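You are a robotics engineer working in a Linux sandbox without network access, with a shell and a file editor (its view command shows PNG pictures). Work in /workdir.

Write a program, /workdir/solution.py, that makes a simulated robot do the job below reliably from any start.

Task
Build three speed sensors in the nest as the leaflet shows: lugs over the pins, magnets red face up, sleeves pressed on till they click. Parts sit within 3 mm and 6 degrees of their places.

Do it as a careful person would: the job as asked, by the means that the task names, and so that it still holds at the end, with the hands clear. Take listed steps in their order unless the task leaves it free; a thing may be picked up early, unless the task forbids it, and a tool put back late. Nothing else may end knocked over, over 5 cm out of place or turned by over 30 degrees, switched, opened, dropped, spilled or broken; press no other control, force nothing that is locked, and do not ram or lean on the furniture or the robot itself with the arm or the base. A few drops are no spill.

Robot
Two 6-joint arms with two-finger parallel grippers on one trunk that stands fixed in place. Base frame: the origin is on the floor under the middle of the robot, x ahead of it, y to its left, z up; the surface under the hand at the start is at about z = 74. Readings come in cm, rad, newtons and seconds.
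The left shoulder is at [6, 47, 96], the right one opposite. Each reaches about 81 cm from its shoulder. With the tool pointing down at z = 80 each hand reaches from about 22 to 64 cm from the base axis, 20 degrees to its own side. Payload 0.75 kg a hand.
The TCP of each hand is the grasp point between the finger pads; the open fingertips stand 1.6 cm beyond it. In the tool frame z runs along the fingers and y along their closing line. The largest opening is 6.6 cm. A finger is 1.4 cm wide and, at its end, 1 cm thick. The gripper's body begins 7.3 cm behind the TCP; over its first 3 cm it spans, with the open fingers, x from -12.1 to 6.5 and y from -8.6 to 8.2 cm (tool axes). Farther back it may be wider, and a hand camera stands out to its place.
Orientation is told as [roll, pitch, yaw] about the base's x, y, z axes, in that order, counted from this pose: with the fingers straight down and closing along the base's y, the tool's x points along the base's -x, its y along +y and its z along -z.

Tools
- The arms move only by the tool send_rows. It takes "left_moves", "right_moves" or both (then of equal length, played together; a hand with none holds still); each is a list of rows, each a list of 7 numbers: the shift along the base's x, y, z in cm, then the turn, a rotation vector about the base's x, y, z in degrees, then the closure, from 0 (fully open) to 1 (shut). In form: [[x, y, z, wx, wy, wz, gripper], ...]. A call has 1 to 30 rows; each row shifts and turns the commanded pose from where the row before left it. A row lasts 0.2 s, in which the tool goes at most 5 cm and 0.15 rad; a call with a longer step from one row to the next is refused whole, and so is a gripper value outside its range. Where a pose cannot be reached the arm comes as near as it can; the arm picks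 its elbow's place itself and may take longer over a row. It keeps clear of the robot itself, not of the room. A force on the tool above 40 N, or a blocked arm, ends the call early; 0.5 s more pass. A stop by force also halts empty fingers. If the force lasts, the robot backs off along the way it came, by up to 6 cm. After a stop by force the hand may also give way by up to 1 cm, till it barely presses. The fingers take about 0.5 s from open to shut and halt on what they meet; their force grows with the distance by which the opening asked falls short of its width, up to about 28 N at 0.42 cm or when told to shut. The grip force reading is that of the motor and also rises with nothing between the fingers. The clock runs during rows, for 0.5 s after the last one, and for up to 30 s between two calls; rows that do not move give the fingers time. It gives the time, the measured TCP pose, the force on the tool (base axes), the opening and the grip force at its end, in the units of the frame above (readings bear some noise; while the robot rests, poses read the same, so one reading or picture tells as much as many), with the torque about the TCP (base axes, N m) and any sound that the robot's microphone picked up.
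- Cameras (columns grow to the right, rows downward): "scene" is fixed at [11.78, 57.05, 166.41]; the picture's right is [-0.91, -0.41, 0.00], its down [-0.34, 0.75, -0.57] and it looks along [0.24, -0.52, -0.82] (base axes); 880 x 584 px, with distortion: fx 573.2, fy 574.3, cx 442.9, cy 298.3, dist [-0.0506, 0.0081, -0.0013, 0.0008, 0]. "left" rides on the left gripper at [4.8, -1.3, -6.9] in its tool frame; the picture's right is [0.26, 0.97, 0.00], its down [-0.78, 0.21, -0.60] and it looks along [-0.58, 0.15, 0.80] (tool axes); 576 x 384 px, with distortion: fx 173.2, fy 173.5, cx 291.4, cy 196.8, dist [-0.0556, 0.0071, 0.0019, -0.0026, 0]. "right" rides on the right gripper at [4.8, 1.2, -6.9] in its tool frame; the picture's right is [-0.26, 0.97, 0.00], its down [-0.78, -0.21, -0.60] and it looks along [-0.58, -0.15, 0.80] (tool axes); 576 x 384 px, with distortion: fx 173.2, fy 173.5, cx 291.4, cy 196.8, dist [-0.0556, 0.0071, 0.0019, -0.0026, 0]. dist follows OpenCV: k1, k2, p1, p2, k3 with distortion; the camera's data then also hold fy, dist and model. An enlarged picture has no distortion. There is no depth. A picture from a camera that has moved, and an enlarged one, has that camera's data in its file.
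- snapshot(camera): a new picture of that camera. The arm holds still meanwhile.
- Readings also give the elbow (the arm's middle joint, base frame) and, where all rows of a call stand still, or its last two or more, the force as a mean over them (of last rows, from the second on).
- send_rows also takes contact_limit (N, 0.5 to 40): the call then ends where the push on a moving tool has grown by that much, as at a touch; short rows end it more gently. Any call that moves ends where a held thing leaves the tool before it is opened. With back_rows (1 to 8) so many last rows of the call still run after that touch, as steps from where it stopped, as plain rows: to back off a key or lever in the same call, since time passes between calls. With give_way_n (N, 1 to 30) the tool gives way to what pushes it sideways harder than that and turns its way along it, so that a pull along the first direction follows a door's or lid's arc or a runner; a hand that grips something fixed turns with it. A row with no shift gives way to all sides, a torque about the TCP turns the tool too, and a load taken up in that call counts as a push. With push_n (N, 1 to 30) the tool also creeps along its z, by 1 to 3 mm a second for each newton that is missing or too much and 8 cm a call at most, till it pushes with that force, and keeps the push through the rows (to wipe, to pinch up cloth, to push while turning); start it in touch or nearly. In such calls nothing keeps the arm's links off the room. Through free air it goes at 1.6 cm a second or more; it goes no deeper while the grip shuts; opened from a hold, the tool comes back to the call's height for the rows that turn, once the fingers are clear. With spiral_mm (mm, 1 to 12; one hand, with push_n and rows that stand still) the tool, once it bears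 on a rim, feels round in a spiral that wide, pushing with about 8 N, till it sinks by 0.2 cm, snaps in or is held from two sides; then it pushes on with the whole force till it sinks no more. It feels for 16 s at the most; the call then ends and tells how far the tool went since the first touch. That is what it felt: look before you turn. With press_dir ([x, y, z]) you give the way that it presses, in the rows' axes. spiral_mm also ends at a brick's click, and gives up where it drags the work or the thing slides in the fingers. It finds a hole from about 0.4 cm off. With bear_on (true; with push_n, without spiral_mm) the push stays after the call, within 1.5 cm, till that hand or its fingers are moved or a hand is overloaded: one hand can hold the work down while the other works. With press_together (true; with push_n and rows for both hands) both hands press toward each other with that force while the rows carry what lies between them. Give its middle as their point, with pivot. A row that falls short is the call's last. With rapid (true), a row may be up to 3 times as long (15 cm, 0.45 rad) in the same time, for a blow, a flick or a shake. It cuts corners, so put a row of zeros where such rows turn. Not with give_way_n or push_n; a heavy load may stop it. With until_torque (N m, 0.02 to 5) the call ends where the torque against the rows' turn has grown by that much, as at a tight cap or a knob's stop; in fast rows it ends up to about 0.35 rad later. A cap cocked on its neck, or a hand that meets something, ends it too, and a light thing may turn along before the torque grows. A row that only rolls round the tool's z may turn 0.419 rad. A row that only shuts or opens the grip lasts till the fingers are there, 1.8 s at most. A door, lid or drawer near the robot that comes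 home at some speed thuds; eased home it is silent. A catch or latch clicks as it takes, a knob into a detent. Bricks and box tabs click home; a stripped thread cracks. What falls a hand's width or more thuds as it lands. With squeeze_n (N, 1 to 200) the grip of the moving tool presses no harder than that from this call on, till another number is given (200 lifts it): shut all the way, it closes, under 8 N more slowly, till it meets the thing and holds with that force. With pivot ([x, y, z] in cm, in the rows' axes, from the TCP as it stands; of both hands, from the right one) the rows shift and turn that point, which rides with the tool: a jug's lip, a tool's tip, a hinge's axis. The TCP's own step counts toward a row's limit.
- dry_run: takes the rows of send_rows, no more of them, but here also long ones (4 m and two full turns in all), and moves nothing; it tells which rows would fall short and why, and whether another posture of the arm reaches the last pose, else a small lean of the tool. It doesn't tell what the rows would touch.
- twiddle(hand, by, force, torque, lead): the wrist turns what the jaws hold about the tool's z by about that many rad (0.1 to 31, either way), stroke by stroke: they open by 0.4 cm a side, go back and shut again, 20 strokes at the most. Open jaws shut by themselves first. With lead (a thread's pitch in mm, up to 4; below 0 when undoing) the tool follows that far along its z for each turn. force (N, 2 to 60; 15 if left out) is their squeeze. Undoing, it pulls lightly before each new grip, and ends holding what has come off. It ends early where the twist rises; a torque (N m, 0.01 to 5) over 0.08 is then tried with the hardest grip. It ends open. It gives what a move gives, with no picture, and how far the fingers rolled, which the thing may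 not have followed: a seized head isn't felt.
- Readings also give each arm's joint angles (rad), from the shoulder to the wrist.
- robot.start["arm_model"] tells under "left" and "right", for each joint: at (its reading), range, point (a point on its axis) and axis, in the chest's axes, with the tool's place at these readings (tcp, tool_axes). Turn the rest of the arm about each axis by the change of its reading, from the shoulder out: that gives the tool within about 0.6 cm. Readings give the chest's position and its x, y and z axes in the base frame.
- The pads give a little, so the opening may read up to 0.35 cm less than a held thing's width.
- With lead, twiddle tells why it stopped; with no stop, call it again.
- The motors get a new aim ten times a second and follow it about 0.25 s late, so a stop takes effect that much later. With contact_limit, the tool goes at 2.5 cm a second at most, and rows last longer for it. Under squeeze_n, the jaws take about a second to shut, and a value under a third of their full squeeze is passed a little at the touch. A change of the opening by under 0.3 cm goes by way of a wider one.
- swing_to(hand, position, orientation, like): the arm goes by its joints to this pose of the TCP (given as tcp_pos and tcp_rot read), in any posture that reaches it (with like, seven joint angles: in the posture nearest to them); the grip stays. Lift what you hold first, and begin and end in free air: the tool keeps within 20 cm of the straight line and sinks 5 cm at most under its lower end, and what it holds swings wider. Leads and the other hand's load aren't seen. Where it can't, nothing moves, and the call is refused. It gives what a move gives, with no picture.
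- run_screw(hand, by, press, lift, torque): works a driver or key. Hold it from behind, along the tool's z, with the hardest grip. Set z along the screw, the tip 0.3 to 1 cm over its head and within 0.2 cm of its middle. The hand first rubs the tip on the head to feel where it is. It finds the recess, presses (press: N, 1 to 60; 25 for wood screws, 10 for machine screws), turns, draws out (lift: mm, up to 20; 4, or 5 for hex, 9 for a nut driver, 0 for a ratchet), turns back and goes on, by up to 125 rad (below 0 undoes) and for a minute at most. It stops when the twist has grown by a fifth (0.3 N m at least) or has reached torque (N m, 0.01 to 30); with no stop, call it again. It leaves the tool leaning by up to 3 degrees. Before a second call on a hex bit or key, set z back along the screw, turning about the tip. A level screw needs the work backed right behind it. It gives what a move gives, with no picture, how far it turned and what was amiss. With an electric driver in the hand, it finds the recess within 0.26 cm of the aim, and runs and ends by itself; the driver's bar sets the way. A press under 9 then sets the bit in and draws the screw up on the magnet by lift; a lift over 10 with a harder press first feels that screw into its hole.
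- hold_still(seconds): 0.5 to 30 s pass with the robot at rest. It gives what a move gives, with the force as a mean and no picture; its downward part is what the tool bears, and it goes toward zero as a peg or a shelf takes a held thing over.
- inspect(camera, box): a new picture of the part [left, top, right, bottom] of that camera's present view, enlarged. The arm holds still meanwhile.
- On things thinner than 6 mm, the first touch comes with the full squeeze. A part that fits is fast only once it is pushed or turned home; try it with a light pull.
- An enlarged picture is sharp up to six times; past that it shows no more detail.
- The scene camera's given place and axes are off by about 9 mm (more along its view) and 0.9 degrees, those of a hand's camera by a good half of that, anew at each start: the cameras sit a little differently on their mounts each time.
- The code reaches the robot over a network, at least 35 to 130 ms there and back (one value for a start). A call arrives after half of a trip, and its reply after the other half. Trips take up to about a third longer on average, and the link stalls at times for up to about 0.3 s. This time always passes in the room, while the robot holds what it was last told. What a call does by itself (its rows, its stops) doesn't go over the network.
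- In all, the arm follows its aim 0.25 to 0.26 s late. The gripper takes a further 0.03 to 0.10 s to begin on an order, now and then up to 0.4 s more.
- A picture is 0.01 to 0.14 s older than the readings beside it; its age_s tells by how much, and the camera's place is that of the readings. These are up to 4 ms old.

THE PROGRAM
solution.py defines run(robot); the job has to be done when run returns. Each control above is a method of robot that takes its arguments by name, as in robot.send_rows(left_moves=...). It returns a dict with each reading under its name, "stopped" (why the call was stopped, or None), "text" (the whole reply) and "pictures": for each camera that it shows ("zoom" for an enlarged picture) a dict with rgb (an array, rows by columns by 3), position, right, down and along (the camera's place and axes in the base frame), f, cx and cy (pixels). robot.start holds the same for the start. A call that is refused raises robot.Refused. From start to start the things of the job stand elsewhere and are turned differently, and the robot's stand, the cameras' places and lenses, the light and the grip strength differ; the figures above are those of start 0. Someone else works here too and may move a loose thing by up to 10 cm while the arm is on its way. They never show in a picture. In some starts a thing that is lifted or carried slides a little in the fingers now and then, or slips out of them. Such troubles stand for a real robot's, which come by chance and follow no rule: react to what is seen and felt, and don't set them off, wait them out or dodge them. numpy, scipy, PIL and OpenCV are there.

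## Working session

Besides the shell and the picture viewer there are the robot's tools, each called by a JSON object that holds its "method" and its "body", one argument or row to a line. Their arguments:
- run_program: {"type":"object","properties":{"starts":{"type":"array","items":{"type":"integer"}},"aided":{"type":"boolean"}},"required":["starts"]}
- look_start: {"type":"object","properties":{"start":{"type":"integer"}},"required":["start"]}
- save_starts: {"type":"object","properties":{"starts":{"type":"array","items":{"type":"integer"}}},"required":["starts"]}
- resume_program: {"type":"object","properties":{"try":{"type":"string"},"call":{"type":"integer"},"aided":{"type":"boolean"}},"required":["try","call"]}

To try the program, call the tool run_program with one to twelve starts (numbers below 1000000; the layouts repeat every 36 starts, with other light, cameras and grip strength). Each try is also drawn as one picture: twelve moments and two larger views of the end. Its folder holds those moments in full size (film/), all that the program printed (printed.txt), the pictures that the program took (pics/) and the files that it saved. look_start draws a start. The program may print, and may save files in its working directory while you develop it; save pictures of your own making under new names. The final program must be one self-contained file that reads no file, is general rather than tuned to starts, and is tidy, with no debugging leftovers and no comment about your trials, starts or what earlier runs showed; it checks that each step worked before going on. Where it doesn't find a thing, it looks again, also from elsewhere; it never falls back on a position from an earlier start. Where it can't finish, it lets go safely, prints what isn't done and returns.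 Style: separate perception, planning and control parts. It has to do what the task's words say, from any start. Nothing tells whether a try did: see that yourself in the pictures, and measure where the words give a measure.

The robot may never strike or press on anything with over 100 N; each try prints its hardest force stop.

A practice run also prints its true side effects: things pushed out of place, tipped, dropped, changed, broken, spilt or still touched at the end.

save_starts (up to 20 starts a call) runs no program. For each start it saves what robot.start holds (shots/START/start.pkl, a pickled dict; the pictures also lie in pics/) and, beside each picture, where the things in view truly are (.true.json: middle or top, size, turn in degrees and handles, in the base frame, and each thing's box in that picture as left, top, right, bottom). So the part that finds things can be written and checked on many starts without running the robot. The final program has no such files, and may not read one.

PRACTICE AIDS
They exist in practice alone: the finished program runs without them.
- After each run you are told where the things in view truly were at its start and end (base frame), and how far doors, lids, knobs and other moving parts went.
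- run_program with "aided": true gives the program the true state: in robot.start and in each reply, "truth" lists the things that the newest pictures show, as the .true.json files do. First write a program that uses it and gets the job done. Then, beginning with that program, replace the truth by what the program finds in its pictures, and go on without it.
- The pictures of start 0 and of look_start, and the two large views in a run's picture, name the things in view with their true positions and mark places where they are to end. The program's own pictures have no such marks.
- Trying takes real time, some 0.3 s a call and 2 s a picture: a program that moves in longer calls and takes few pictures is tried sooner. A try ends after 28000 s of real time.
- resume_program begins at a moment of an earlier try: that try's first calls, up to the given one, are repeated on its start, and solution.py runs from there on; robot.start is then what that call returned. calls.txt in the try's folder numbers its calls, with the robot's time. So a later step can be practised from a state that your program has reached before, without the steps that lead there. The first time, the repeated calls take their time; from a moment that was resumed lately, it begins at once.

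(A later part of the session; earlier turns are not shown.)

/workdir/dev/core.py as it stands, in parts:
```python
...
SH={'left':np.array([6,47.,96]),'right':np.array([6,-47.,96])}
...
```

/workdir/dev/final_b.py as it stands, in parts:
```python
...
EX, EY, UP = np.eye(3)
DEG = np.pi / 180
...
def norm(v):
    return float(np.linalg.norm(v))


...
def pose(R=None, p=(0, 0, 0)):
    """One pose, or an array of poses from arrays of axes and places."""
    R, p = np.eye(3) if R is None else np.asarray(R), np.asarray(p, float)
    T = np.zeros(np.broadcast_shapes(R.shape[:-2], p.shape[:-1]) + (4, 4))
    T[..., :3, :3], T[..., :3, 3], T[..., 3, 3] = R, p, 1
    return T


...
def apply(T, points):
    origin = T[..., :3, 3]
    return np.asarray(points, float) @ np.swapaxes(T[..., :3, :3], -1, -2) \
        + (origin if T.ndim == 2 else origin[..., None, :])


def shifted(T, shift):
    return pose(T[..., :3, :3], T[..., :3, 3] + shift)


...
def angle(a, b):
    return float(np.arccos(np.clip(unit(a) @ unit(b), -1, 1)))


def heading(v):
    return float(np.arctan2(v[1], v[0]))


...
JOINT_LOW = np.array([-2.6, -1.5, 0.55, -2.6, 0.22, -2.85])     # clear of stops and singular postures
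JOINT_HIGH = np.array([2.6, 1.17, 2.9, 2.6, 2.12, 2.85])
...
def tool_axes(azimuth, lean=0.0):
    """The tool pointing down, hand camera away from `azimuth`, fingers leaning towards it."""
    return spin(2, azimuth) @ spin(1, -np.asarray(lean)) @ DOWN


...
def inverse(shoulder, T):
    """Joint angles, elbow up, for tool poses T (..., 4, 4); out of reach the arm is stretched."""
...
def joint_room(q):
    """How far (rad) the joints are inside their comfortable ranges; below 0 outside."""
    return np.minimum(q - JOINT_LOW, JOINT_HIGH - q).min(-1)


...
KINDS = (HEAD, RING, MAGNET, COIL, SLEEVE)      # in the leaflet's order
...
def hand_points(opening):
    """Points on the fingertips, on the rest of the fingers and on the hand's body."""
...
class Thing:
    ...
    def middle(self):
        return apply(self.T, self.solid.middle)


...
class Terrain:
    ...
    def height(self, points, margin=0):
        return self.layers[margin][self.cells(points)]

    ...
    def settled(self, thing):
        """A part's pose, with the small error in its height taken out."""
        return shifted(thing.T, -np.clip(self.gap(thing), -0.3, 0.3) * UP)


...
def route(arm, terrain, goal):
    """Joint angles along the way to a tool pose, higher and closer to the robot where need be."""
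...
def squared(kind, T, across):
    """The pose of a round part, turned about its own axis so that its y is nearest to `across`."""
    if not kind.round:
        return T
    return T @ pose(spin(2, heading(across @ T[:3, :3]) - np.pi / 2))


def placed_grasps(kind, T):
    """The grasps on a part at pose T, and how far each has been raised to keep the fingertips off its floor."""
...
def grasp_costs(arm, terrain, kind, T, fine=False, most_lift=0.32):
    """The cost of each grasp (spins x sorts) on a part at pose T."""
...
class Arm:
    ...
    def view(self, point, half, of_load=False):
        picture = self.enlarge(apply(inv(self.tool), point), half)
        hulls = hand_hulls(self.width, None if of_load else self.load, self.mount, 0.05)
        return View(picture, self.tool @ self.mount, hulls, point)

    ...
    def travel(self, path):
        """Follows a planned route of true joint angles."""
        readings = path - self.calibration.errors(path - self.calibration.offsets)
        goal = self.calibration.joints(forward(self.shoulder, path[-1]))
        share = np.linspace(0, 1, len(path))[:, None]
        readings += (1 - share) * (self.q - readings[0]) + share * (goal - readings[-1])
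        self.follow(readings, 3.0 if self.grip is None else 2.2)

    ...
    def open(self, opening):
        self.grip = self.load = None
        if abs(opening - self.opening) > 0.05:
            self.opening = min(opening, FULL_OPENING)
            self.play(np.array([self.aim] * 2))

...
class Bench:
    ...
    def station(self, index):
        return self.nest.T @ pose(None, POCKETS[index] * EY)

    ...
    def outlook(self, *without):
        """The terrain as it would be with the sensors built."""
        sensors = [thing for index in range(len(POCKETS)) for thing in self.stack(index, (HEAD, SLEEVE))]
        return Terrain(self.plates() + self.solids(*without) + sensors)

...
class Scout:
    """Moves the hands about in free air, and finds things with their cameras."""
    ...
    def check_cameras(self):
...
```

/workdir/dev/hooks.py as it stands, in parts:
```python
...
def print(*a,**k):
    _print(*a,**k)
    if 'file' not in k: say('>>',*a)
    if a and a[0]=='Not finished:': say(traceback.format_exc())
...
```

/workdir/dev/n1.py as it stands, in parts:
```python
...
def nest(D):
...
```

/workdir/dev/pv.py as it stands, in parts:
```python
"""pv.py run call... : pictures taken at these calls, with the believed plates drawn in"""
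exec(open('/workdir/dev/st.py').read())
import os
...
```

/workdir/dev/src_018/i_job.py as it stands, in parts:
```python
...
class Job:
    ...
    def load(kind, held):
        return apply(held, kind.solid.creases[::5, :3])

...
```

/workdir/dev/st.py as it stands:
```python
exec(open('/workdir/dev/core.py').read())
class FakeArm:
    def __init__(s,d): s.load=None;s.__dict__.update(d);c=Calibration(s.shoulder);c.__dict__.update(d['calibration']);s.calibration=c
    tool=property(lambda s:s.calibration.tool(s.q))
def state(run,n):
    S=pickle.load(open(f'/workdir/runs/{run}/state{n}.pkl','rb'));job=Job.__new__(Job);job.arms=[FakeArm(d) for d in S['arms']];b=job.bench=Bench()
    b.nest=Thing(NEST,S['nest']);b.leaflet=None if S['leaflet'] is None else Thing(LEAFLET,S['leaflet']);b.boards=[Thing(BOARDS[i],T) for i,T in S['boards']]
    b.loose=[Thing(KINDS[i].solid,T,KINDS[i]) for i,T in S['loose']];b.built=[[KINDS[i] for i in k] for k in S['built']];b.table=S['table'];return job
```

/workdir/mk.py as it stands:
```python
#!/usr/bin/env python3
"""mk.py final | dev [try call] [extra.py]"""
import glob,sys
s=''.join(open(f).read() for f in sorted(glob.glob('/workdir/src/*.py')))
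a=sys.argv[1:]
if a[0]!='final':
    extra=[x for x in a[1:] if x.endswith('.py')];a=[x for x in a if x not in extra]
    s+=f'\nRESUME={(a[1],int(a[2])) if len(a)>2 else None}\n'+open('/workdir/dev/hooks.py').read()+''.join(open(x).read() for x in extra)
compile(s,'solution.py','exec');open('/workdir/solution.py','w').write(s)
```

```bash
cd /workdir; export OMP_NUM_THREADS=1; ls runs/042_start32; cat dev/core.py | head -20; python3 - <<'E'
import pickle
st=pickle.load(open('/workdir/shots/0/start.pkl','rb'))
for j in st['arm_model']['left']['joints'] if isinstance(st['arm_model']['left'],dict) and 'joints' in st['arm_model']['left'] else [st['arm_model']['left']]: print(j)
E
cat > /tmp/c4.py <<'E'
exec(open('/workdir/dev/st.py').read())
import os
run='042_start32'
n0=min(int(f[5:-4]) for f in os.listdir(f'/workdir/runs/{run}') if f.startswith('state'));job=state(run,n0);b=job.bench
print(run,b.nest.T[:3,3],b.leaflet.T[:3,3],heading(b.leaflet.T[:3,0])/DEG)
for a in job.arms: print(a.side,a.calibration.offsets)
for p in b.loose: print(p.kind.name,p.middle,round(angle(p.T[:3,2],UP)/DEG))
p=min(b.loose,key=lambda p:norm(p.middle[:2]-[61.1,-0.5]))
for hi in (1.17,1.18,1.19,1.20,1.21,1.22):
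  for lo in (0.55,0.45,0.35):
    JOINT_HIGH[1]=hi;JOINT_LOW[2]=lo
    gone=[o for o in b.loose if KINDS.index(o.kind)<KINDS.index(p.kind)]
    out=[]
    for terrain in (b.terrain(p),b.outlook(p,*gone)):
        T=squared(p.kind, terrain.settled(p), np.cross(UP, p.T[:3, 2]) + 1e-6 * EY)
        for arm in job.arms:
            c=grasp_costs(arm,terrain,p.kind,T);i=np.unravel_index(c.argmin(),c.shape);W=placed_grasps(p.kind,T)[0][i]
            out.append(f'{c.min():.1f} n{np.isfinite(c).sum()} '+(f'lean {angle(W[:3,2],-UP)/DEG:.0f} q{inverse(arm.shoulder,W)[[1,2,4]]}' if np.isfinite(c.min()) else ''))
    print(hi,lo,*out,sep=' | ')
E
python3 /tmp/c4.py
```

```text
calls.txt
film
film.png
log.pkl
log.txt
pics
printed.txt
solution.py
state178.pkl
import pickle,json,glob,time,sys
from PIL import Image
for f in sorted(glob.glob('/workdir/src/*.py')): exec(compile(open(f).read(),f,'exec'))
np.set_printoptions(precision=3,suppress=True,linewidth=170)
def sheet(ims,cols,out='/tmp/m.png'):
    h=max(i.shape[0] for i in ims);w=max(i.shape[1] for i in ims)
    W=np.zeros((h*((len(ims)+cols-1)//cols),w*cols,3),np.uint8)
    for k,i in enumerate(ims): W[k//cols*h:k//cols*h+i.shape[0],k%cols*w:k%cols*w+i.shape[1]]=i
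    Image.fromarray(W).save(out)
def draw(v,solid,T,k=1,crop=None,text=None,im=None,col=(255,255,0)):
    if im is None: im=cv2.resize((255*(v.image.clip(0,255)/255.)**.7).astype(np.uint8),None,fx=k,fy=k,interpolation=cv2.INTER_CUBIC)
    L=v.local(apply(T,solid.edges(apply(inv(T),v.eye))[:,:3]))
    for u in v.pixels(L[v.sees(L)]): cv2.circle(im,tuple(np.round(((u+.5)*k-.5)*16).astype(int)),14,col,-1,cv2.LINE_AA,4)
    if crop:
        c=v.pixels(v.local(apply(T,solid.middle)))*k;im=cv2.getRectSubPix(im,(crop,crop),tuple(map(float,c)))
    if text: cv2.putText(im,text,(3,14),0,.45,(255,0,255),1)
    return im
SH={'left':np.array([6,47.,96]),'right':np.array([6,-47.,96])}
def campose(p):
    u,_,v=np.linalg.svd(np.array([p['right'],p['down'],p['along']]).T);return pose(u@v,p['position'])
{'at': [0.94719, 0.49306, 0.0, 1.02573, -0.00017, 1.63625, 0.9451], 'range': [[-3.05433, 3.05433], [-1.81514, 1.22173], [0.0, 0.0], [0.03491, 3.10669], [-3.05433, 3.05433], [-1.8326, 2.19911], [-3.05433, 3.05433]], 'point': [[6.0, 47.0, -4.81], [6.0, 47.0, 0.0], [6.0, 47.0, 0.0], [17.36, 31.22, 23.61], [29.02, 15.0, 24.65], [34.85, 6.9, 25.17], [34.77, 7.01, 14.7]], 'axis': [[0.0, 0.0, -1.0], [0.8117, 0.584, 0.0], [0.0, 0.0, 0.0], [0.8117, 0.584, 0.0], [-0.5832, 0.8106, -0.0521], [0.8117, 0.584, 0.0001], [0.0077, -0.0109, 0.9999]], 'slides': [False, False, False, False, False, False, False], 'tcp': [34.71, 7.11, 5.2], 'tool_axes': [[-1.0, 0.0013, 0.0069], [0.0013, 0.9999, 0.0109], [-0.0069, 0.0109, -0.9999]]}
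042_start32 [51.337 -2.557 76.5  ] [ 66.069 -11.008  74.   ] 1.4353376060411813
left [-0.021  0.009 -0.006  0.087  0.012 -0.013]
right [ 0.018  0.007 -0.004 -0.027 -0.023 -0.054]
ring [ 49.001 -44.001  74.199] 0
sleeve [ 50.967 -32.45   76.441] 0
sleeve [ 36.639 -37.154  75.665] 0
ring [ 36.783 -18.093  74.38 ] 0
coil [ 49.347 -14.997  75.385] 14
coil [ 56.291 -16.157  74.852] 0
coil [ 59.509 -20.981  74.831] 0
sleeve [ 61.21  -15.737  75.771] 0
head [40.118 -0.086 77.292] 0
magnet [42.734 11.086 74.447] 0
magnet [36.997 17.333 74.387] 0
head [40.957 43.167 76.985] 0
head [66.326 28.894 77.048] 0
ring [61.089 -0.016 74.43 ] 0
magnet [39.917 27.668 74.626] 90
1.17 | 0.55 | inf n0  | inf n0  | inf n0  | inf n0 
1.17 | 0.45 | inf n0  | inf n0  | inf n0  | inf n0 
1.17 | 0.35 | inf n0  | inf n0  | inf n0  | inf n0 
1.18 | 0.55 | inf n0  | inf n0  | inf n0  | inf n0 
1.18 | 0.45 | inf n0  | inf n0  | inf n0  | inf n0 
1.18 | 0.35 | inf n0  | inf n0  | inf n0  | inf n0 
1.19 | 0.55 | inf n0  | inf n0  | inf n0  | inf n0 
1.19 | 0.45 | inf n0  | inf n0  | inf n0  | inf n0 
1.19 | 0.35 | inf n0  | inf n0  | inf n0  | inf n0 
1.2 | 0.55 | inf n0  | inf n0  | inf n0  | inf n0 
1.2 | 0.45 | inf n0  | inf n0  | inf n0  | inf n0 
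1.2 | 0.35 | inf n0  | inf n0  | inf n0  | inf n0 
1.21 | 0.55 | inf n0  | inf n0  | inf n0  | inf n0 
1.21 | 0.45 | inf n0  | inf n0  | inf n0  | inf n0 
1.21 | 0.35 | inf n0  | inf n0  | inf n0  | inf n0 
1.22 | 0.55 | inf n0  | inf n0  | inf n0  | inf n0 
1.22 | 0.45 | inf n0  | inf n0  | inf n0  | inf n0 
1.22 | 0.35 | inf n0  | inf n0  | inf n0  | inf n0 
```

{"method": "look_start", "body": {
  "start": 32
}}

```text
clock: 0.0
left_tcp_pos: [33.82, 10.5, 101.5]
left_tcp_rot: [0.012, 0.009, -0.002]
left_wrist_force: [0.3, -0.6, -0.6]
left_moment: [0.01, 0.04, -0.02]
left_width: 6.59
left_finger_force: 0.2
left_joint angles: [0.92, 0.361, 0.0, 1.227, 0.0, 1.569, 0.916]
left_elbow: [15.81, 34.02, 121.98]
right_tcp_pos: [43.56, -28.47, 99.99]
right_tcp_rot: [-0.007, 0.01, 0.002]
right_wrist_force: [-0.3, -0.2, 1.1]
right_moment: [0.05, -0.05, 0.0]
right_width: 6.6
right_finger_force: 0.0
right_joint angles: [0.459, 0.222, 0.0, 1.482, 0.0, 1.45, 0.456]
right_elbow: [16.85, -41.59, 124.3]
chest position: [-0.0, 0.01, 96.0]
chest axes: [[1.0, 0.0, 0.0], [0.0, 1.0, 0.0], [0.0, 0.0, 1.0]]
pictures: runs/043_start32/pics/000_scene.png, runs/043_start32/pics/000_right.png, runs/043_start32/pics/000_left.png
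```

View /workdir/runs/043_start32/pics/000_scene.png

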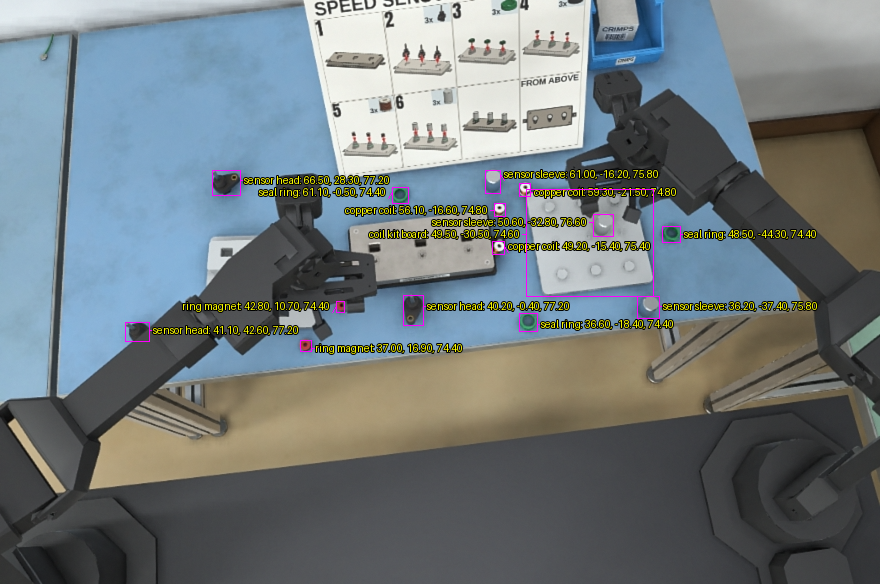

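```bash
cd /workdir; cat src/d_models.py; ls runs/*start32*; cat runs/04[01]_start32/printed.txt | uniq -c
```

```text
# ======================================================================================
# MODELS: the parts, the fixtures and the hand
# ======================================================================================

TABLE = 74.0
NEST_TOP = TABLE + 2.5
TABLE_WIDTH = 120.0             # the nest is bolted on midway
POCKETS = (-7.5, 0.0, 7.5)      # along the nest's y
FULL_OPENING = 6.6


def head_solid():
    """Origin under the flange, pole along z, lug along -x."""
    lug = (-2.345, 0)
    creases = [teardrop(1.495, 0.79, 2.345, z) for z in (0, 0.9)]
    creases += [arc(r, z, 14, lug) for r in (0.328, 0.475) for z in (0, 0.9)]
    creases += [arc(0.941, 0.9, 24), arc(0.941, 2.16, 24), arc(0.297, 2.31, 10), arc(0.197, 5.0, 8)]
    creases += [rectangle(0.646, 0.845, 0.15, z, 0.25) for z in (-1.5, 0)]
    creases += [line([x, y, -1.5], [x, y, 0], 8) for x in (-0.606, 0.606) for y in (-0.805, 0.805)]
    bodies = [tube(1.495 - 0.705 * k, 0, 0.9, centre=(-2.345 * k, 0)) for k in np.linspace(0, 1, 5)]
    bodies += [tube(0.941, 0, 2.16), tube(0.79, 0, 2.31), tube(0.297, 0, 4.9), block(0.646, 0.845, -1.5, 0, 0.15)]
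    walls = [(1.495, 0, 0.9, 0), (0.79, 0, 0.9, -2.345), (0.941, 0.9, 2.16, 0), (0.297, 2.31, 4.8, 0)]
    marks = {"dark": [arc(1.25, 0, 8), arc(1.25, 0.9, 8), arc(1.495, 0.45, 6, (0, 0), -1.8, 1.8),
                      arc(0.941, 1.6, 8), arc(0.6, 2.31, 4), rectangle(0.646, 0.845, 0.3, -0.8, 1)],
             "brass": [arc(0.4, z, 6, lug) for z in (0, 0.9)]}
    return Solid(creases, bodies, walls, marks)


def head_on_flank(side):
    """The axes of a head that lies on one flank (side = 1 or -1) of its flange."""
    return rot(between([0.301, side * 0.954, 0], UP))


def ring_solid():
    creases = [arc(r, z, 40) for r in (0.985, 1.278) for z in (0, 0.8)] + [arc(1.356, z, 48) for z in (0.1, 0.7)]
    return Solid(creases, [tube(1.356, 0.1, 0.7, 0.985), tube(1.278, 0, 0.8, 0.985)], [(1.356, 0.1, 0.7, 0)],
                 {"green": [arc(1.12, z, 12) for z in (0, 0.8)]})


def magnet_solid():
    """The red face is on top."""
    creases = [arc(0.333, z, 20) for z in (0, 0.705, 0.8)] + [arc(0.85, z, 40) for z in (0.033, 0.705)]
    creases += [arc(0.817, z, 40) for z in (0, 0.8)]
    return Solid(creases, [tube(0.85, 0.033, 0.767, 0.333), tube(0.817, 0, 0.8, 0.333)], [(0.85, 0.033, 0.767, 0)],
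                 {"red": [arc(0.6, 0.8, 12)], "dark": [arc(0.85, 0.35, 8), arc(0.6, 0, 12)]})


def coil_solid():
    creases = [arc(0.335, z, 20) for z in (0, 0.16, 1.44, 1.6)] + [arc(0.785, z, 40) for z in (0.16, 1.44)]
    creases += [arc(0.85, z, 40) for z in (0.04, 0.16, 1.44, 1.56)]
    bodies = [tube(0.85, 0.04, 0.16, 0.335), tube(0.85, 1.44, 1.56, 0.335), tube(0.785, 0, 1.6, 0.335)]
    marks = {"copper": [arc(0.725, z, 14) for z in (0.55, 1.05)],       # sunk in, so as to show only face on
             "pale": [arc(0.6, z, 8) for z in (0, 1.6)]}
    return Solid(creases, bodies, [(0.785, 0.16, 1.44, 0)], marks)


def sleeve_solid():
    """Origin in the open end."""
    creases = [arc(1.232, z, 48) for z in (0, 0.54, 3.41)] + [arc(1.103, 3.56, 48), arc(0.99, 0, 40)]
    return Solid(creases, [tube(1.232, 0, 3.41, 0.99), tube(1.103, 3.36, 3.56)], [(1.232, 0, 3.41, 0)])


def nest_solid():
    """Origin in the mouth of the middle pocket; the pins lie along -x."""
    middle, tabs = (-0.8, 0), [(-0.8, -12.9), (-0.8, 12.9)]
    creases = [rectangle(5.0, 11.25, 0.6, 0, 0.45, middle), rectangle(5.48, 11.7, 0.8, -1.55, 0.9, middle)]
    for y in POCKETS:
        creases += [rectangle(0.84, 1.04, 0.3, 0, 0.2, (0, y)), rectangle(0.69, 0.89, 0.2, -0.18, 0.25, (0, y)),
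                    arc(0.2, 0.76, 8, (-2.3, y))]
    creases += [arc(0.42, 0.07, 10, (x - 0.8, y)) for x in (-4, 4) for y in (-10.2, 10.2)]
    creases += [rectangle(1.2, 1.0, 0.1, -2.2, 0.7, tab) for tab in tabs]
    bodies = [block(5, 11.25, -2.5, 0, 0.6, middle), block(5.48, 11.7, -2.5, -1.55, 0.8, middle)]
    bodies += [block(1.2, 1.0, -2.5, -2.1, 0, tab) for tab in tabs] + [tube(0.55, -2.5, -1.7, 0, tab) for tab in tabs]
    bodies += [tube(0.2, 0, 0.76, 0, (-2.3, y)) for y in POCKETS]
    pocket_floors = [[x, y + d, -0.1] for y in POCKETS for x in (-0.2, 0.2) for d in (-0.3, 0.3)]
    return Solid(creases, bodies, marks={"dark": [pocket_floors]}, skin=0.22)


def board_solid(depth, studs, rail=False):
    """A kit board with rows of three studs (x, radius), and maybe a rail with pockets."""
    rows = (-5.5, 0, 5.5)
    creases = [rectangle(depth / 2, 9, 0.8, 0.8, 0.5)]
    creases += [arc(r, 1.2, int(6 + 10 * r), (x, y)) for x, r in studs for y in rows]
    bodies = [block(depth / 2, 9, 0, 0.8, 0.8)] + [tube(r, 0, 1.2, 0, (x, y)) for x, r in studs for y in rows]
    if rail:
        creases += [rectangle(2.5, 8.5, 0.5, 2.5, 0.5, (4, 0))]
        creases += [rectangle(0.75, 0.95, 0.2, 2.5, 0.4, (4.5, y)) for y in rows]
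        bodies += [block(2.5, 8.5, 0, 2.5, 0.5, (4, 0))]
    return Solid(creases, bodies, marks={"pale": [[[x, y, 0.8] for x in (-7, -2) for y in (-8, -3, 3, 8)]]}, skin=0.1)


def leaflet_solid():
    """Origin in the middle of its foot; it leans back along x."""
    top = np.array([14.0, 0, 26.3])
    creases = [line(-21 * EY + end, 21 * EY + end, 40) for end in (0 * top, top)]
    creases += [line(y * EY, y * EY + top, 24) for y in (-21, 21)]
    steps = np.linspace(0, 1, 21)[1:]
    bodies = [block(0.6, 21, 0, k * top[2], 0, (k * top[0] - 0.6, 0)) for k in steps]
    bodies += [block(3, 21, 0, 0.5, 0, (16.4, 0))]
    marks = {"pale": [line(-20.2 * EY + k * top, 20.2 * EY + k * top, 28) for k in (0.03, 0.15, 0.35)],
             "blue": [line([x, -23, 0], [x, 23, 0], 30) for x in (-0.8, -2.5)]
             + [line([0, y, 0], [8, y, 0], 8) for y in (-24, -22, 22, 24)]}
    return Solid(creases, bodies, marks=marks, skin=1.0)


@dataclass(eq=False)
class Kind:
    """A kind of part. Heights are along its axis, or along the head's for `seat` and `mouth`."""
    name: str
    solid: Solid
    seat: float         # where its origin ends
    mouth: float        # where its origin is when it first meets what guides it
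    holds: tuple        # where it can be gripped: (height, diameter, cost)
    face: tuple         # where it can be pressed: (height, opening of the fingers)
    round: bool = True
    reversible: bool = False


HEAD = Kind("head", head_solid(), 0.0, 1.5, ((1.6, 1.88, 0.0), (3.5, 0.6, 2.0), (4.2, 0.6, 2.5)), (0.9, 2.3),
            round=False)
RING = Kind("ring", ring_solid(), 0.9, 2.31, ((0.4, 2.71, 0.0),), (0.8, 2.15), reversible=True)
MAGNET = Kind("magnet", magnet_solid(), 2.31, 5.0, ((0.4, 1.7, 0.0),), (0.8, 1.0))
COIL = Kind("coil", coil_solid(), 3.11, 5.0, ((0.8, 1.64, 0.0),), (1.6, 1.0), reversible=True)
SLEEVE = Kind("sleeve", sleeve_solid(), 1.7, 4.71, ((1.7, 2.46, 0.0), (2.6, 2.46, 0.2)), (3.56, 0.3))
KINDS = (HEAD, RING, MAGNET, COIL, SLEEVE)      # in the leaflet's order
NEST, LEAFLET = nest_solid(), leaflet_solid()
BOARDS = (board_solid(16, [(-4.5, 0.22)], rail=True), board_solid(18, [(-6, 0.85), (0, 0.22), (6, 0.85)]))

FINGERTIP = np.array([0.32, 0, 1.56])       # midway between the tips' edges, in the tool's frame


def finger_section(opening, depth):
    """The span in x and in y of the finger on the +y side, `depth` behind its tip."""
    inner = opening / 2 + 0.099 * depth
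    return (-0.18 - 0.359 * depth, 0.82 + 0.194 * depth), (inner, inner + 0.17 + 0.348 * depth)


def finger_corners(opening, depth):
    xs, ys = finger_section(opening, depth)
    return np.array([[x, y, FINGERTIP[2] - depth] for x in xs for y in ys])


def fingers_solid(opening):
    """The edges of both fingers that the hand's own camera sees."""
    tip, back = finger_corners(opening, 0), finger_corners(opening, 4)
    window = [[x, opening / 2 + 0.099 * depth, FINGERTIP[2] - depth]
              for x, depth in ((0.2, 1.8), (0.592, 3.8), (-0.524, 3.8))]
    edges = np.vstack([line(tip[0], tip[2], 14), line(tip[2], back[2], 14), line(tip[0], back[0], 20),
                       line(tip[3], back[3], 20), line(window[0], window[1], 8), line(window[0], window[2], 8)])
    return Solid([edges, edges * [1, -1, 1, 1, -1, 1]], [tube(0.1, 0.5, 0.6)], skin=1.0)


def hand_hulls(opening, load, mount, margin):
    """The fingers and a load of points, a little enlarged, as convex hulls in the frame of a camera at `mount`."""
    finger, hulls = np.vstack([finger_corners(opening, 0), finger_corners(opening, 8.5)]), []
    for points in (finger, finger * [1, -1, 1], *([] if load is None else [load])):
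        planes = ConvexHull(apply(inv(mount), points)).equations
        hulls.append(np.unique(np.c_[planes[:, :3], margin - planes[:, 3]].round(4), axis=0))
    return hulls


def pad_points(opening):
    """Points on the gripping face of either finger."""
    x, depth = grid(np.linspace(-0.2, 0.85, 4), np.linspace(0, 1.2, 5))
    pad = np.c_[x, opening / 2 + 0.099 * depth, FINGERTIP[2] - depth]
    return np.array([pad, pad * [1, -1, 1]])


def box_points(xs, ys, z, step):
    """Points round the rim of a level rectangle."""
    x, y = grid(*(np.linspace(a, b, int(np.ceil((b - a) / step)) + 1) for a, b in (xs, ys)))
    rim = np.isin(x, xs) | np.isin(y, ys)
    return np.c_[x, y, np.full(len(x), z)][rim]


@functools.lru_cache(maxsize=64)
def hand_points(opening):
    """Points on the fingertips, on the rest of the fingers and on the hand's body."""
    def fingers(depths, step):
        one = np.vstack([box_points(*finger_section(opening, d), FINGERTIP[2] - d, step) for d in depths])
        return np.vstack([one, one * [1, -1, 1]])

    blocks = [((-3.5, 3.5), (-8.6, 8.6), (-7.3, -10.5)), ((-1, 1), (-6, 6), (-7.3,)),
              ((3.5, 6.5), (-2.5, 2.5), (-6.0, -9.0)), ((-12.1, -5.5), (-2.5, 2.5), (-8.5, -13.5)),
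              ((-4, 4), (-4, 4), (-14, -19, -24))]
    body = np.vstack([box_points(xs, ys, z, 1.8 if z > -9 else 3.5) for xs, ys, zs in blocks for z in zs])
    return fingers((0, 0.45, 0.9), 0.55), fingers((1.6, 2.6, 3.8, 5.2, 6.8), 1.4), body
runs/041_start32:
calls.txt
film
film.png
pics
printed.txt
solution.py

runs/042_start32:
calls.txt
film
film.png
log.pkl
log.txt
pics
printed.txt
solution.py
state178.pkl

runs/043_start32:
pics
     80 Setback: there is no room for the fingers
      1 Not finished: there have been too many setbacks
      1 Sensor 1 lacks its magnet, coil, sleeve.
      1 Sensor 2 lacks its magnet, coil, sleeve.
      1 Sensor 3 lacks its ring, magnet, coil, sleeve.
```

```bash
cd /workdir; export OMP_NUM_THREADS=1; cat > /tmp/c5.py <<'E'
exec(open('/workdir/dev/st.py').read())
job=state('042_start32',178);b=job.bench
p=min(b.loose,key=lambda p:norm(p.middle[:2]-[61.1,-0.5]))
print(heading(b.nest.T[:3,0])/DEG,[b.station(i)[:3,3] for i in range(3)])
gone=[o for o in b.loose if KINDS.index(o.kind)<KINDS.index(p.kind)]
for name,terrain in (('now',b.terrain(p)),('later',b.outlook(p,*gone))):
  T=squared(p.kind, terrain.settled(p), np.cross(UP, p.T[:3, 2]) + 1e-6 * EY)
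  tools,lifts=placed_grasps(p.kind,T);tools=tools.reshape(-1,4,4);lifts=lifts.ravel()
  for arm in job.arms:
    q=inverse(arm.shoulder,tools);q7=inverse(arm.shoulder,shifted(tools,7*UP))
    ok=(tools[:,2,2]<-np.cos(79*DEG))&(q[:,1]<1.26)&(q[:,2]>0.3)
    print(name,arm.side,ok.sum())
    for i in np.flatnonzero(ok):
        W=tools[i];rooms=[]
        for pts,(m,below) in zip(hand_points(3.9),terrain.BARE):
            pl=apply(W,pts);rooms.append((pl[:,2]-terrain.height(pl,m)).min()-below)
        if min(rooms)>-0.6 and name=='now': print(f'  lean {np.arcsin(-W[2,0])/DEG:.0f} az {heading(W[:3,2])/DEG:.0f} lift {lifts[i]:.2f} q{q[i].round(2)} room7 {joint_room(q7[i]):.2f}',np.round(rooms,2))
E
python3 /tmp/c5.py | head -120
```

```text
0.31915046651451423 [array([ 51.379, -10.057,  76.5  ]), array([51.337, -2.557, 76.5  ]), array([51.296,  4.943, 76.5  ])]
now left 33
now right 34
later left 33
later right 34
```

```bash
cd /workdir; export OMP_NUM_THREADS=1; sed -i 's/if min(rooms)>-0.6 and name/if name/' /tmp/c5.py; python3 /tmp/c5.py | head -120; cat runs/041_start32/calls.txt | tail -3; ls runs/041_start32/pics | tail -3
```

```text
0.31915046651451423 [array([ 51.379, -10.057,  76.5  ]), array([51.337, -2.557, 76.5  ]), array([51.296,  4.943, 76.5  ])]
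now left 33
  lean -68 az -60 lift 0.08 q[-0.58  1.22  0.99 -2.01  0.47 -0.9 ] room7 0.12 [ 0.03 -2.38 -8.12]
  lean -60 az -60 lift 0.03 q[-0.59  1.2   0.95 -1.58  0.39 -1.32] room7 0.14 [ 0.03 -1.85 -6.46]
  lean -52 az -60 lift 0.00 q[-0.61  1.2   0.86 -1.03  0.41 -1.87] room7 0.13 [ 0.05 -1.32 -4.49]
  lean -45 az -60 lift 0.00 q[-0.62  1.23  0.7  -0.6   0.55 -2.3 ] room7 0.08 [ 0.08 -0.16 -2.43]
  lean -75 az -45 lift 0.12 q[-0.68  1.22  1.11 -2.92  0.51 -0.16] room7 -0.29 [ -0.05  -3.17 -11.78]
  lean -68 az -45 lift 0.08 q[-0.68  1.18  1.1  -2.83  0.33 -0.26] room7 -0.13 [  0.03  -2.38 -10.03]
  lean -60 az -45 lift 0.03 q[-0.68  1.15  1.06 -2.44  0.14 -0.64] room7 -0.13 [ 0.03 -1.85 -8.16]
  lean -52 az -45 lift 0.00 q[-0.68  1.15  0.97 -0.63  0.14 -2.45] room7 0.00 [ 0.05 -1.32 -6.19]
  lean -45 az -45 lift 0.00 q[-0.69  1.18  0.83 -0.2   0.36 -2.88] room7 -0.08 [ 0.08 -0.79 -4.13]
  lean -75 az -30 lift 0.12 q[-0.78  1.24  1.08  2.64  0.53  0.37] room7 0.02 [ -0.05  -3.17 -12.54]
  lean -68 az -30 lift 0.08 q[-0.77  1.19  1.08  2.45  0.37  0.56] room7 0.09 [  0.03  -2.38 -10.03]
  lean -60 az -30 lift 0.03 q[-0.77  1.16  1.03  1.95  0.23  1.06] room7 -0.01 [ 0.03 -1.85 -8.16]
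  lean -52 az -30 lift 0.00 q[-0.76  1.16  0.94  0.95  0.23  2.06] room7 0.08 [ 0.05 -1.32 -6.19]
  lean -45 az -30 lift 0.00 q[-0.75  1.19  0.8   0.41  0.41  2.59] room7 0.12 [ 0.08 -0.16 -4.13]
  lean -60 az -15 lift 0.03 q[-0.85  1.24  0.86  1.43  0.51  1.41] room7 0.10 [ 0.03 -1.59 -8.16]
  lean -52 az -15 lift 0.00 q[-0.83  1.24  0.77  1.01  0.53  1.83] room7 0.08 [ 0.05 -0.87 -6.19]
  lean 45 az -60 lift 0.00 q[-0.62  1.25  0.65 -0.57  0.57  0.8 ] room7 0.06 [ 0.08  0.45 -1.49]
  lean 52 az -60 lift 0.00 q[-0.61  1.2   0.83 -0.98  0.42  1.22] room7 0.12 [ 0.05 -0.19 -2.76]
  lean 60 az -60 lift 0.03 q[-0.6   1.2   0.93 -1.54  0.39  1.77] room7 0.14 [ 0.03 -0.84 -4.01]
  lean 68 az -60 lift 0.08 q[-0.59  1.22  0.99 -1.98  0.46  2.21] room7 0.13 [ 0.03 -1.51 -5.22]
  lean 45 az -45 lift 0.00 q[-0.69  1.19  0.78 -0.18  0.39  0.24] room7 0.12 [ 0.08  0.45 -1.49]
  lean 52 az -45 lift 0.00 q[-0.68  1.15  0.94 -0.54  0.16  0.6 ] room7 0.03 [ 0.05 -0.19 -2.76]
  lean 60 az -45 lift 0.03 q[-0.68  1.15  1.04 -2.35  0.13  2.41] room7 -0.13 [ 0.03 -1.31 -4.01]
  lean 68 az -45 lift 0.08 q[-0.68  1.17  1.1  -2.81  0.31  2.87] room7 -0.10 [ 0.03 -1.8  -5.22]
  lean 75 az -45 lift 0.12 q[-0.68  1.21  1.11 -2.92  0.5   2.97] room7 -0.29 [ 0.03 -2.3  -6.4 ]
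  lean 45 az -30 lift 0.00 q[-0.75  1.2   0.75  0.38  0.44 -0.51] room7 0.11 [ 0.08  0.45 -1.49]
  lean 52 az -30 lift 0.00 q[-0.76  1.16  0.92  0.87  0.25 -1.  ] room7 0.10 [ 0.05 -0.19 -2.76]
  lean 60 az -30 lift 0.03 q[-0.77  1.16  1.02  1.87  0.22 -2.  ] room7 -0.01 [ 0.03 -0.84 -4.01]
  lean 68 az -30 lift 0.08 q[-0.77  1.18  1.07  2.43  0.36 -2.56] room7 0.08 [ 0.03 -1.51 -5.22]
  lean 75 az -30 lift 0.12 q[-0.78  1.22  1.08  2.63  0.52 -2.76] room7 0.03 [ 0.03 -2.2  -6.4 ]
  lean 52 az -15 lift 0.00 q[-0.83  1.25  0.74  0.97  0.54 -1.27] room7 0.08 [ 0.05 -0.19 -2.76]
  lean 60 az -15 lift 0.03 q[-0.85  1.24  0.84  1.39  0.51 -1.69] room7 0.10 [ 0.03 -0.84 -4.01]
  lean 68 az -15 lift 0.08 q[-0.86  1.26  0.89  1.76  0.56 -2.05] room7 0.09 [ 0.03 -1.51 -5.22]
now right 34
  lean 52 az 15 lift 0.00 q[ 0.83  1.25  0.74 -0.98  0.54  1.27] room7 0.08 [ 0.05 -0.19 -2.76]
  lean 60 az 15 lift 0.03 q[ 0.85  1.24  0.84 -1.4   0.51  1.69] room7 0.10 [ 0.03 -0.84 -4.01]
  lean 68 az 15 lift 0.08 q[ 0.86  1.26  0.9  -1.76  0.56  2.05] room7 0.09 [ 0.03 -1.51 -5.22]
  lean 45 az 30 lift 0.00 q[ 0.75  1.2   0.76 -0.38  0.44  0.51] room7 0.11 [ 0.08  0.45 -1.49]
  lean 52 az 30 lift 0.00 q[ 0.76  1.16  0.92 -0.87  0.25  1.  ] room7 0.10 [ 0.05 -0.19 -2.76]
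  lean 60 az 30 lift 0.03 q[ 0.77  1.16  1.02 -1.87  0.22  2.  ] room7 -0.01 [ 0.03 -0.84 -4.01]
  lean 68 az 30 lift 0.08 q[ 0.77  1.18  1.07 -2.43  0.36  2.56] room7 0.08 [ 0.03 -1.51 -5.22]
  lean 75 az 30 lift 0.12 q[ 0.78  1.22  1.09 -2.64  0.52  2.76] room7 0.03 [ 0.03 -2.2  -6.4 ]
  lean 45 az 45 lift 0.00 q[ 0.69  1.19  0.78  0.18  0.39 -0.24] room7 0.12 [ 0.08  0.45 -1.49]
  lean 52 az 45 lift 0.00 q[ 0.68  1.15  0.94  0.55  0.16 -0.6 ] room7 0.03 [ 0.05 -0.19 -2.76]
  lean 60 az 45 lift 0.03 q[ 0.68  1.14  1.04  2.35  0.13 -2.41] room7 -0.13 [ 0.03 -1.31 -4.01]
  lean 68 az 45 lift 0.08 q[ 0.68  1.17  1.1   2.81  0.32 -2.87] room7 -0.10 [ 0.03 -1.8  -5.22]
  lean 75 az 45 lift 0.12 q[ 0.68  1.21  1.11  2.92  0.5  -2.97] room7 -0.28 [ 0.03 -2.3  -6.4 ]
  lean 45 az 60 lift 0.00 q[ 0.62  1.25  0.66  0.57  0.57 -0.8 ] room7 0.06 [ 0.08  0.45 -1.49]
  lean 52 az 60 lift 0.00 q[ 0.61  1.2   0.83  0.98  0.42 -1.22] room7 0.12 [ 0.05 -0.19 -2.76]
  lean 60 az 60 lift 0.03 q[ 0.6   1.19  0.93  1.54  0.39 -1.77] room7 0.14 [ 0.03 -0.84 -4.01]
  lean 68 az 60 lift 0.08 q[ 0.59  1.22  0.99  1.98  0.47 -2.21] room7 0.13 [ 0.03 -1.51 -5.22]
  lean 75 az 60 lift 0.12 q[ 0.58  1.26  1.    2.24  0.59 -2.46] room7 0.09 [ 0.03 -2.2  -6.4 ]
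  lean -60 az 15 lift 0.03 q[ 0.85  1.24  0.86 -1.43  0.51 -1.41] room7 0.10 [ 0.03 -1.59 -8.16]
  lean -52 az 15 lift 0.00 q[ 0.83  1.24  0.77 -1.01  0.53 -1.82] room7 0.09 [ 0.05 -0.87 -6.19]
  lean -75 az 30 lift 0.12 q[ 0.78  1.23  1.08 -2.64  0.53 -0.37] room7 0.02 [ -0.05  -3.17 -11.78]
  lean -68 az 30 lift 0.08 q[ 0.77  1.19  1.08 -2.45  0.37 -0.56] room7 0.09 [  0.03  -2.38 -10.03]
  lean -60 az 30 lift 0.03 q[ 0.77  1.16  1.03 -1.95  0.23 -1.06] room7 -0.01 [ 0.03 -1.85 -8.92]
  lean -52 az 30 lift 0.00 q[ 0.76  1.16  0.95 -0.95  0.23 -2.06] room7 0.08 [ 0.05 -1.32 -6.95]
  lean -45 az 30 lift 0.00 q[ 0.75  1.19  0.8  -0.41  0.41 -2.59] room7 0.12 [ 0.08 -0.16 -4.89]
  lean -75 az 45 lift 0.12 q[0.67 1.22 1.11 2.92 0.51 0.16] room7 -0.29 [ -0.05  -3.17 -11.78]
  lean -68 az 45 lift 0.08 q[0.68 1.17 1.11 2.83 0.33 0.26] room7 -0.13 [  0.03  -2.38 -10.03]
  lean -60 az 45 lift 0.03 q[0.68 1.15 1.06 2.45 0.14 0.64] room7 -0.13 [ 0.03 -1.85 -8.16]
  lean -52 az 45 lift 0.00 q[0.68 1.14 0.97 0.64 0.14 2.44] room7 0.00 [ 0.05 -1.32 -6.95]
  lean -45 az 45 lift 0.00 q[0.69 1.17 0.83 0.2  0.36 2.88] room7 -0.08 [ 0.08 -0.79 -4.89]
  lean -68 az 60 lift 0.08 q[0.58 1.22 0.99 2.01 0.47 0.9 ] room7 0.12 [  0.03  -2.38 -10.03]
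  lean -60 az 60 lift 0.03 q[0.59 1.2  0.95 1.58 0.39 1.32] room7 0.14 [ 0.03 -1.85 -8.16]
  lean -52 az 60 lift 0.00 q[0.61 1.2  0.86 1.03 0.41 1.87] room7 0.13 [ 0.05 -1.32 -6.19]
  lean -45 az 60 lift 0.00 q[0.62 1.23 0.71 0.6  0.55 2.3 ] room7 0.08 [ 0.08 -0.16 -4.13]
later left 33
later right 34
1033 2013.9 s send_rows
1034 2014.0 s inspect
1035 2021.4 s send_rows
996_zoom.png
998_zoom.json
998_zoom.png
```

```bash
cd /workdir; ls runs | head -60; ls runs/00[1-4]*/pics | head -60; head -30 dev/exp_base.py; ls dev | tail -20
```

```text
002_start0
003_start4
004_start0
005_start0
005_start10
005_start13
006_start0
007_start12
007_start16
007_start5
008_start0
009_start0
010_start0
011_start10
011_start14
011_start18
011_start19
011_start4
011_start7
012_start0
013_start0
014_start0
015_start0
016_start0
017_start0
018_start0
018_start12
018_start15
018_start2
018_start5
018_start6
019_start0
019_start12
020_start0
020_start12
021_start0
021_start12
021_start5
022_start0
022_start1
022_start12
022_start15
022_start2
022_start4
022_start5
022_start6
023_start0
024_start0
025_start0
025_start5
026_start15
026_start2
026_start3
026_start4
026_start7
026_start9
027_start10
027_start11
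027_start38
027_start39
001_zoom.png
007_zoom.png
009_zoom.png

import pickle
np.set_printoptions(precision=3,suppress=True,linewidth=170)
class X:
    "experiment helper"
    def __init__(s,robot):
        s.robot=robot;s.r=robot.start;s.log=[];s.sh={'left':np.array([6,47.,96]),'right':np.array([6,-47.,96])}
        s.aim={h:shifted(s.T(h),[0,0,.9]) for h in s.sh};s.g={h:0. for h in s.sh};s.rec('start',s.r);s.truth={}
    def T(s,h): return pose(Rotation.from_euler('xyz',s.r[h+'_tcp_rot']).as_matrix()@DOWN,s.r[h+'_tcp_pos'])
    def q(s,h): return inverse(s.sh[h],s.T(h))
    def rec(s,kind,r):
        d={a:b for a,b in r.items() if a not in('pictures','text')}
        d['pictures']={c:{a:(b if a!='rgb' else b.shape) for a,b in p.items()} for c,p in r['pictures'].items()}
        s.log.append((kind,dict(s.aim),d))
    def rows(s,h,Ts,**kw):
        R=[]
        for T in Ts:
            d=difference(T,s.aim[h]);R.append(list(d[:3])+list(d[3:]/DEG)+[s.g[h]]);s.aim[h]=T
        for i in range(0,len(R),30): s.r=s.robot.send_rows(**{h+'_moves':R[i:i+30]},**kw)
        if s.r['stopped']: print('STOP',s.r['stopped'])
        s.rec('move',s.r)
    def go(s,h,T,hold=1):
        a,b=inverse(s.sh[h],s.aim[h]),inverse(s.sh[h],T)
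        if joint_room(b)<0: print('unreachable',T[:3,3]);return False
        for n in range(1,200):
            Ts=forward(s.sh[h],a+(b-a)*np.linspace(0,1,n+1)[:,None]);D=np.array([difference(u,v) for u,v in zip(Ts[1:],Ts)])
            if np.linalg.norm(D[:,:3],axis=1).max()<4 and np.linalg.norm(D[:,3:],axis=1).max()<.14: break
        s.rows(h,list(Ts[1:])+[T]*hold);return True
    def snap(s,c):
        r=s.robot.snapshot(camera=c);s.rec('snap',r);s.log[-1][2]['rgb']=r['pictures'][c]['rgb'];return r
v3.py
v4.py
v5.py
v6.py
v7.py
v8.py
v8b.py
v9.py
vis0.py
x1.py
x2.py
x3.py
x4.py
x4a.py
x5.py
x5a.py
x6.py
x6a.py
x7.py
x7a.py
```

```bash
cd /workdir; cat src/a_geom.py | sed -n 1,114p; cat lg
```

```text
"""Builds three speed sensors in the nest: heads, seal rings, magnets, coils and sleeves, in that order.

The hand cameras find everything by fitting shape models to enlarged pictures. Each part is
gripped, measured in the fingers, lowered into its seat and looked at there before the next one
is taken. A part that cannot be seated from where it lies is first set down in a better pose.

Sections: geometry, kinematics, shapes, models, perception, planning, control and the job.
"""
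import contextlib
import copy
import functools
import itertools
from dataclasses import dataclass

import cv2
import numpy as np
from scipy.optimize import least_squares
from scipy.spatial import ConvexHull
from scipy.spatial.transform import Rotation

# ======================================================================================
# GEOMETRY: poses are 4 x 4 matrices, lengths cm, angles rad
# ======================================================================================

EX, EY, UP = np.eye(3)
DEG = np.pi / 180


def unit(v):
    v = np.asarray(v, float)
    return v / (np.linalg.norm(v, axis=-1, keepdims=True) + 1e-12)


def norm(v):
    return float(np.linalg.norm(v))


def rot(vector):
    return cv2.Rodrigues(np.asarray(vector, float))[0]


def rotvec(R):
    return Rotation.from_matrix(R).as_rotvec()


def pose(R=None, p=(0, 0, 0)):
    """One pose, or an array of poses from arrays of axes and places."""
    R, p = np.eye(3) if R is None else np.asarray(R), np.asarray(p, float)
    T = np.zeros(np.broadcast_shapes(R.shape[:-2], p.shape[:-1]) + (4, 4))
    T[..., :3, :3], T[..., :3, 3], T[..., 3, 3] = R, p, 1
    return T


def inv(T):
    return pose(T[:3, :3].T, -T[:3, :3].T @ T[:3, 3])


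def apply(T, points):
    origin = T[..., :3, 3]
    return np.asarray(points, float) @ np.swapaxes(T[..., :3, :3], -1, -2) \
        + (origin if T.ndim == 2 else origin[..., None, :])


def shifted(T, shift):
    return pose(T[..., :3, :3], T[..., :3, 3] + shift)


def turned(T, vector, about):
    R = rot(vector)
    return pose(R @ T[:3, :3], about + R @ (T[:3, 3] - about))


def between(a, b):
    """Rotation vector of the shortest turn that takes direction a to direction b."""
    axis = np.cross(unit(a), unit(b))
    if norm(axis) < 1e-9:
        axis = np.cross(a, EX if abs(unit(a)[0]) < 0.9 else EY) * 1e-9
    return axis / norm(axis) * np.arctan2(norm(axis), unit(a) @ unit(b))


def angle(a, b):
    return float(np.arccos(np.clip(unit(a) @ unit(b), -1, 1)))


def heading(v):
    return float(np.arctan2(v[1], v[0]))


def direction(azimuth):
    return np.array([np.cos(azimuth), np.sin(azimuth), 0.0])


def difference(A, B):
    """Shift and turn (six numbers, outer axes) that take pose B to pose A."""
    turn = rotvec(A[..., :3, :3] @ np.swapaxes(B[..., :3, :3], -1, -2))
    return np.concatenate([A[..., :3, 3] - B[..., :3, 3], turn], -1)


def nudged(T, step):
    return pose(rot(step[3:]) @ T[:3, :3], T[:3, 3] + step[:3])


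def levelled(T, height):
    """A pose set upright at a given height."""
    return pose(spin(2, heading(T[:3, 0])), [*T[:2, 3], height])


def disc(radius):
    return cv2.getStructuringElement(cv2.MORPH_ELLIPSE, (2 * radius + 1,) * 2)


def grid(*axes):
    """Every combination of the values, as one flat array for each axis."""
    return [a.ravel() for a in np.meshgrid(*axes, indexing="ij")]
#!/bin/bash
# lg run from to : compact log by call numbers
awk -v a=$2 -v b=$3 '{n=substr($1,2)+0; if(n>=a&&n<=b)print}' runs/$1/log.txt | grep -v "${4:-recheck\|STATE}" | sed 's/  */ /g;s/\[ /[/g;s/ \]/]/g;s/^\[\([0-9]*\) [0-9]*s\]/\1/' | cut -c1-${5:-200}
```

```bash
cd /workdir; export OMP_NUM_THREADS=1; cat > dev/z1.py <<'E'

def _run(robot):
    s=Scout(robot);s.check_cameras();L,R=s.arms;t=s.bench.terrain();out=[]
    L.travel(route(L,t,pose(tool_axes(0.),[38,16,90])))
    for p,az,lean in (([33,-14,92],90,50),([24,-10,90],60,50)):
        T=pose(tool_axes(az*DEG,lean*DEG),p);print(joint_room(inverse(R.shoulder,T)))
        R.travel(route(R,t,T))
        v=R.view(apply(L.tool,[0,0,-6]),12);out.append((v.image,v.T,v.f,v.centre,L.tool,L.mount,L.width))
    pickle.dump(out,open('side.pkl','wb'))
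E
./mk.py dev dev/z1.py; python3 - <<'E'
exec(open('/workdir/dev/core.py').read())
for p,az,lean in (([33,-14,92],90,50),([24,-10,90],60,50)):
    print(inverse(SH['right'],pose(tool_axes(az*DEG,lean*DEG),p)))
print(inverse(SH['left'],pose(tool_axes(0.),[38,16,90])))
E
sed -n 1,60p src/e_vision.py
```

```text
[ 0.58   0.135  2.169  1.272  0.735 -1.954]
[ 1.16   0.021  2.424 -2.676  0.193  2.756]
[-0.77   0.386  1.579  0.     1.176 -0.77 ]


# ======================================================================================
# PERCEPTION: pictures and the fitting of shapes to them
# ======================================================================================

def ramp(x, zero, one):
    return np.clip((x - zero) / (one - zero), 0, 1)


def colour_shares(rgb, bright):
    """How well pixels match each named colour, from 0 to 1; `bright` is the picture's level."""
    r, g, b = np.moveaxis(np.log(rgb + 8), -1, 0)
    warm, yellow, level = r - g, g - b, rgb.max(-1) / bright
    blue = ramp(b - r, 0.06, 0.2)
    plain = ramp(np.abs(warm) + np.abs(yellow), 0.6, 0.4)
    return {"red": ramp(warm, 0.4, 0.65) * ramp(yellow, 0.45, 0.3),
            "copper": ramp(warm, 0.3, 0.45) * ramp(yellow, 0.3, 0.45),
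            "green": ramp(warm, -0.3, -0.5) * ramp(yellow, 0.1, 0.3),
            "brass": ramp(warm, 0.45, 0.35) * ramp(warm, -0.15, -0.05) * ramp(yellow, 0.25, 0.45),
            "dark": ramp(level, 0.62, 0.45) * ramp(b - r, 0.36, 0.22) * plain,
            "pale": ramp(level, 0.45, 0.6) * (1 - blue) * plain,
            "blue": blue * ramp(yellow, 0.05, -0.02)}


def sample(image, u, cubic=False):
    """Values of an image at pixel places u (rows x columns x 2)."""
    return cv2.remap(image, u.astype(np.float32), None, cv2.INTER_CUBIC if cubic else cv2.INTER_LINEAR,
                     borderMode=cv2.BORDER_REPLICATE)


class View:
    """An enlarged picture, with the camera's pose T and the fingers that stand in its way."""

    def __init__(self, picture, T, fingers=(), target=None):
        self.image = cv2.GaussianBlur(np.asarray(picture["rgb"], np.float32), (0, 0), 0.7)
        self.bright = float(np.percentile(self.image[::8, ::8].max(-1), 70)) + 1
        self.f, self.centre = picture["f"], np.array([picture["cx"], picture["cy"]])
        self.size = np.array(self.image.shape[1::-1])
        self.T, self.fingers, self.target = T, fingers, target

    @property
    def eye(self):
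        return self.T[:3, 3]

    def local(self, points):
        return (points - self.eye) @ self.T[:3, :3]

    def pixels(self, local):
        return self.f * local[..., :2] / np.maximum(local[..., 2:], 0.3) + self.centre

    def scale(self, point):
        """Pixels per cm at a point."""
        return self.f / max(self.local(point)[2], 1.0)

    def sees(self, local):
        """Which points, in the camera's frame, lie in the picture and not behind a finger."""
        u = self.pixels(local)
        return (u > 3).all(-1) & (u < self.size - 4).all(-1) & (local[..., 2] > 1) \
            & ~behind_hulls(local, self.fingers)
```

```bash
cd /workdir; sed -i 's/(\[24,-10,90\],60,50)/([36,-8,90],80,45)/' dev/z1.py; ./mk.py dev dev/z1.py; python3 - <<'E'
exec(open('/workdir/dev/core.py').read())
print(inverse(SH['right'],pose(tool_axes(80*DEG,45*DEG),[36,-8,90])))
E
```

```text
[ 0.738  0.28   1.978  1.154  0.493 -1.605]
```

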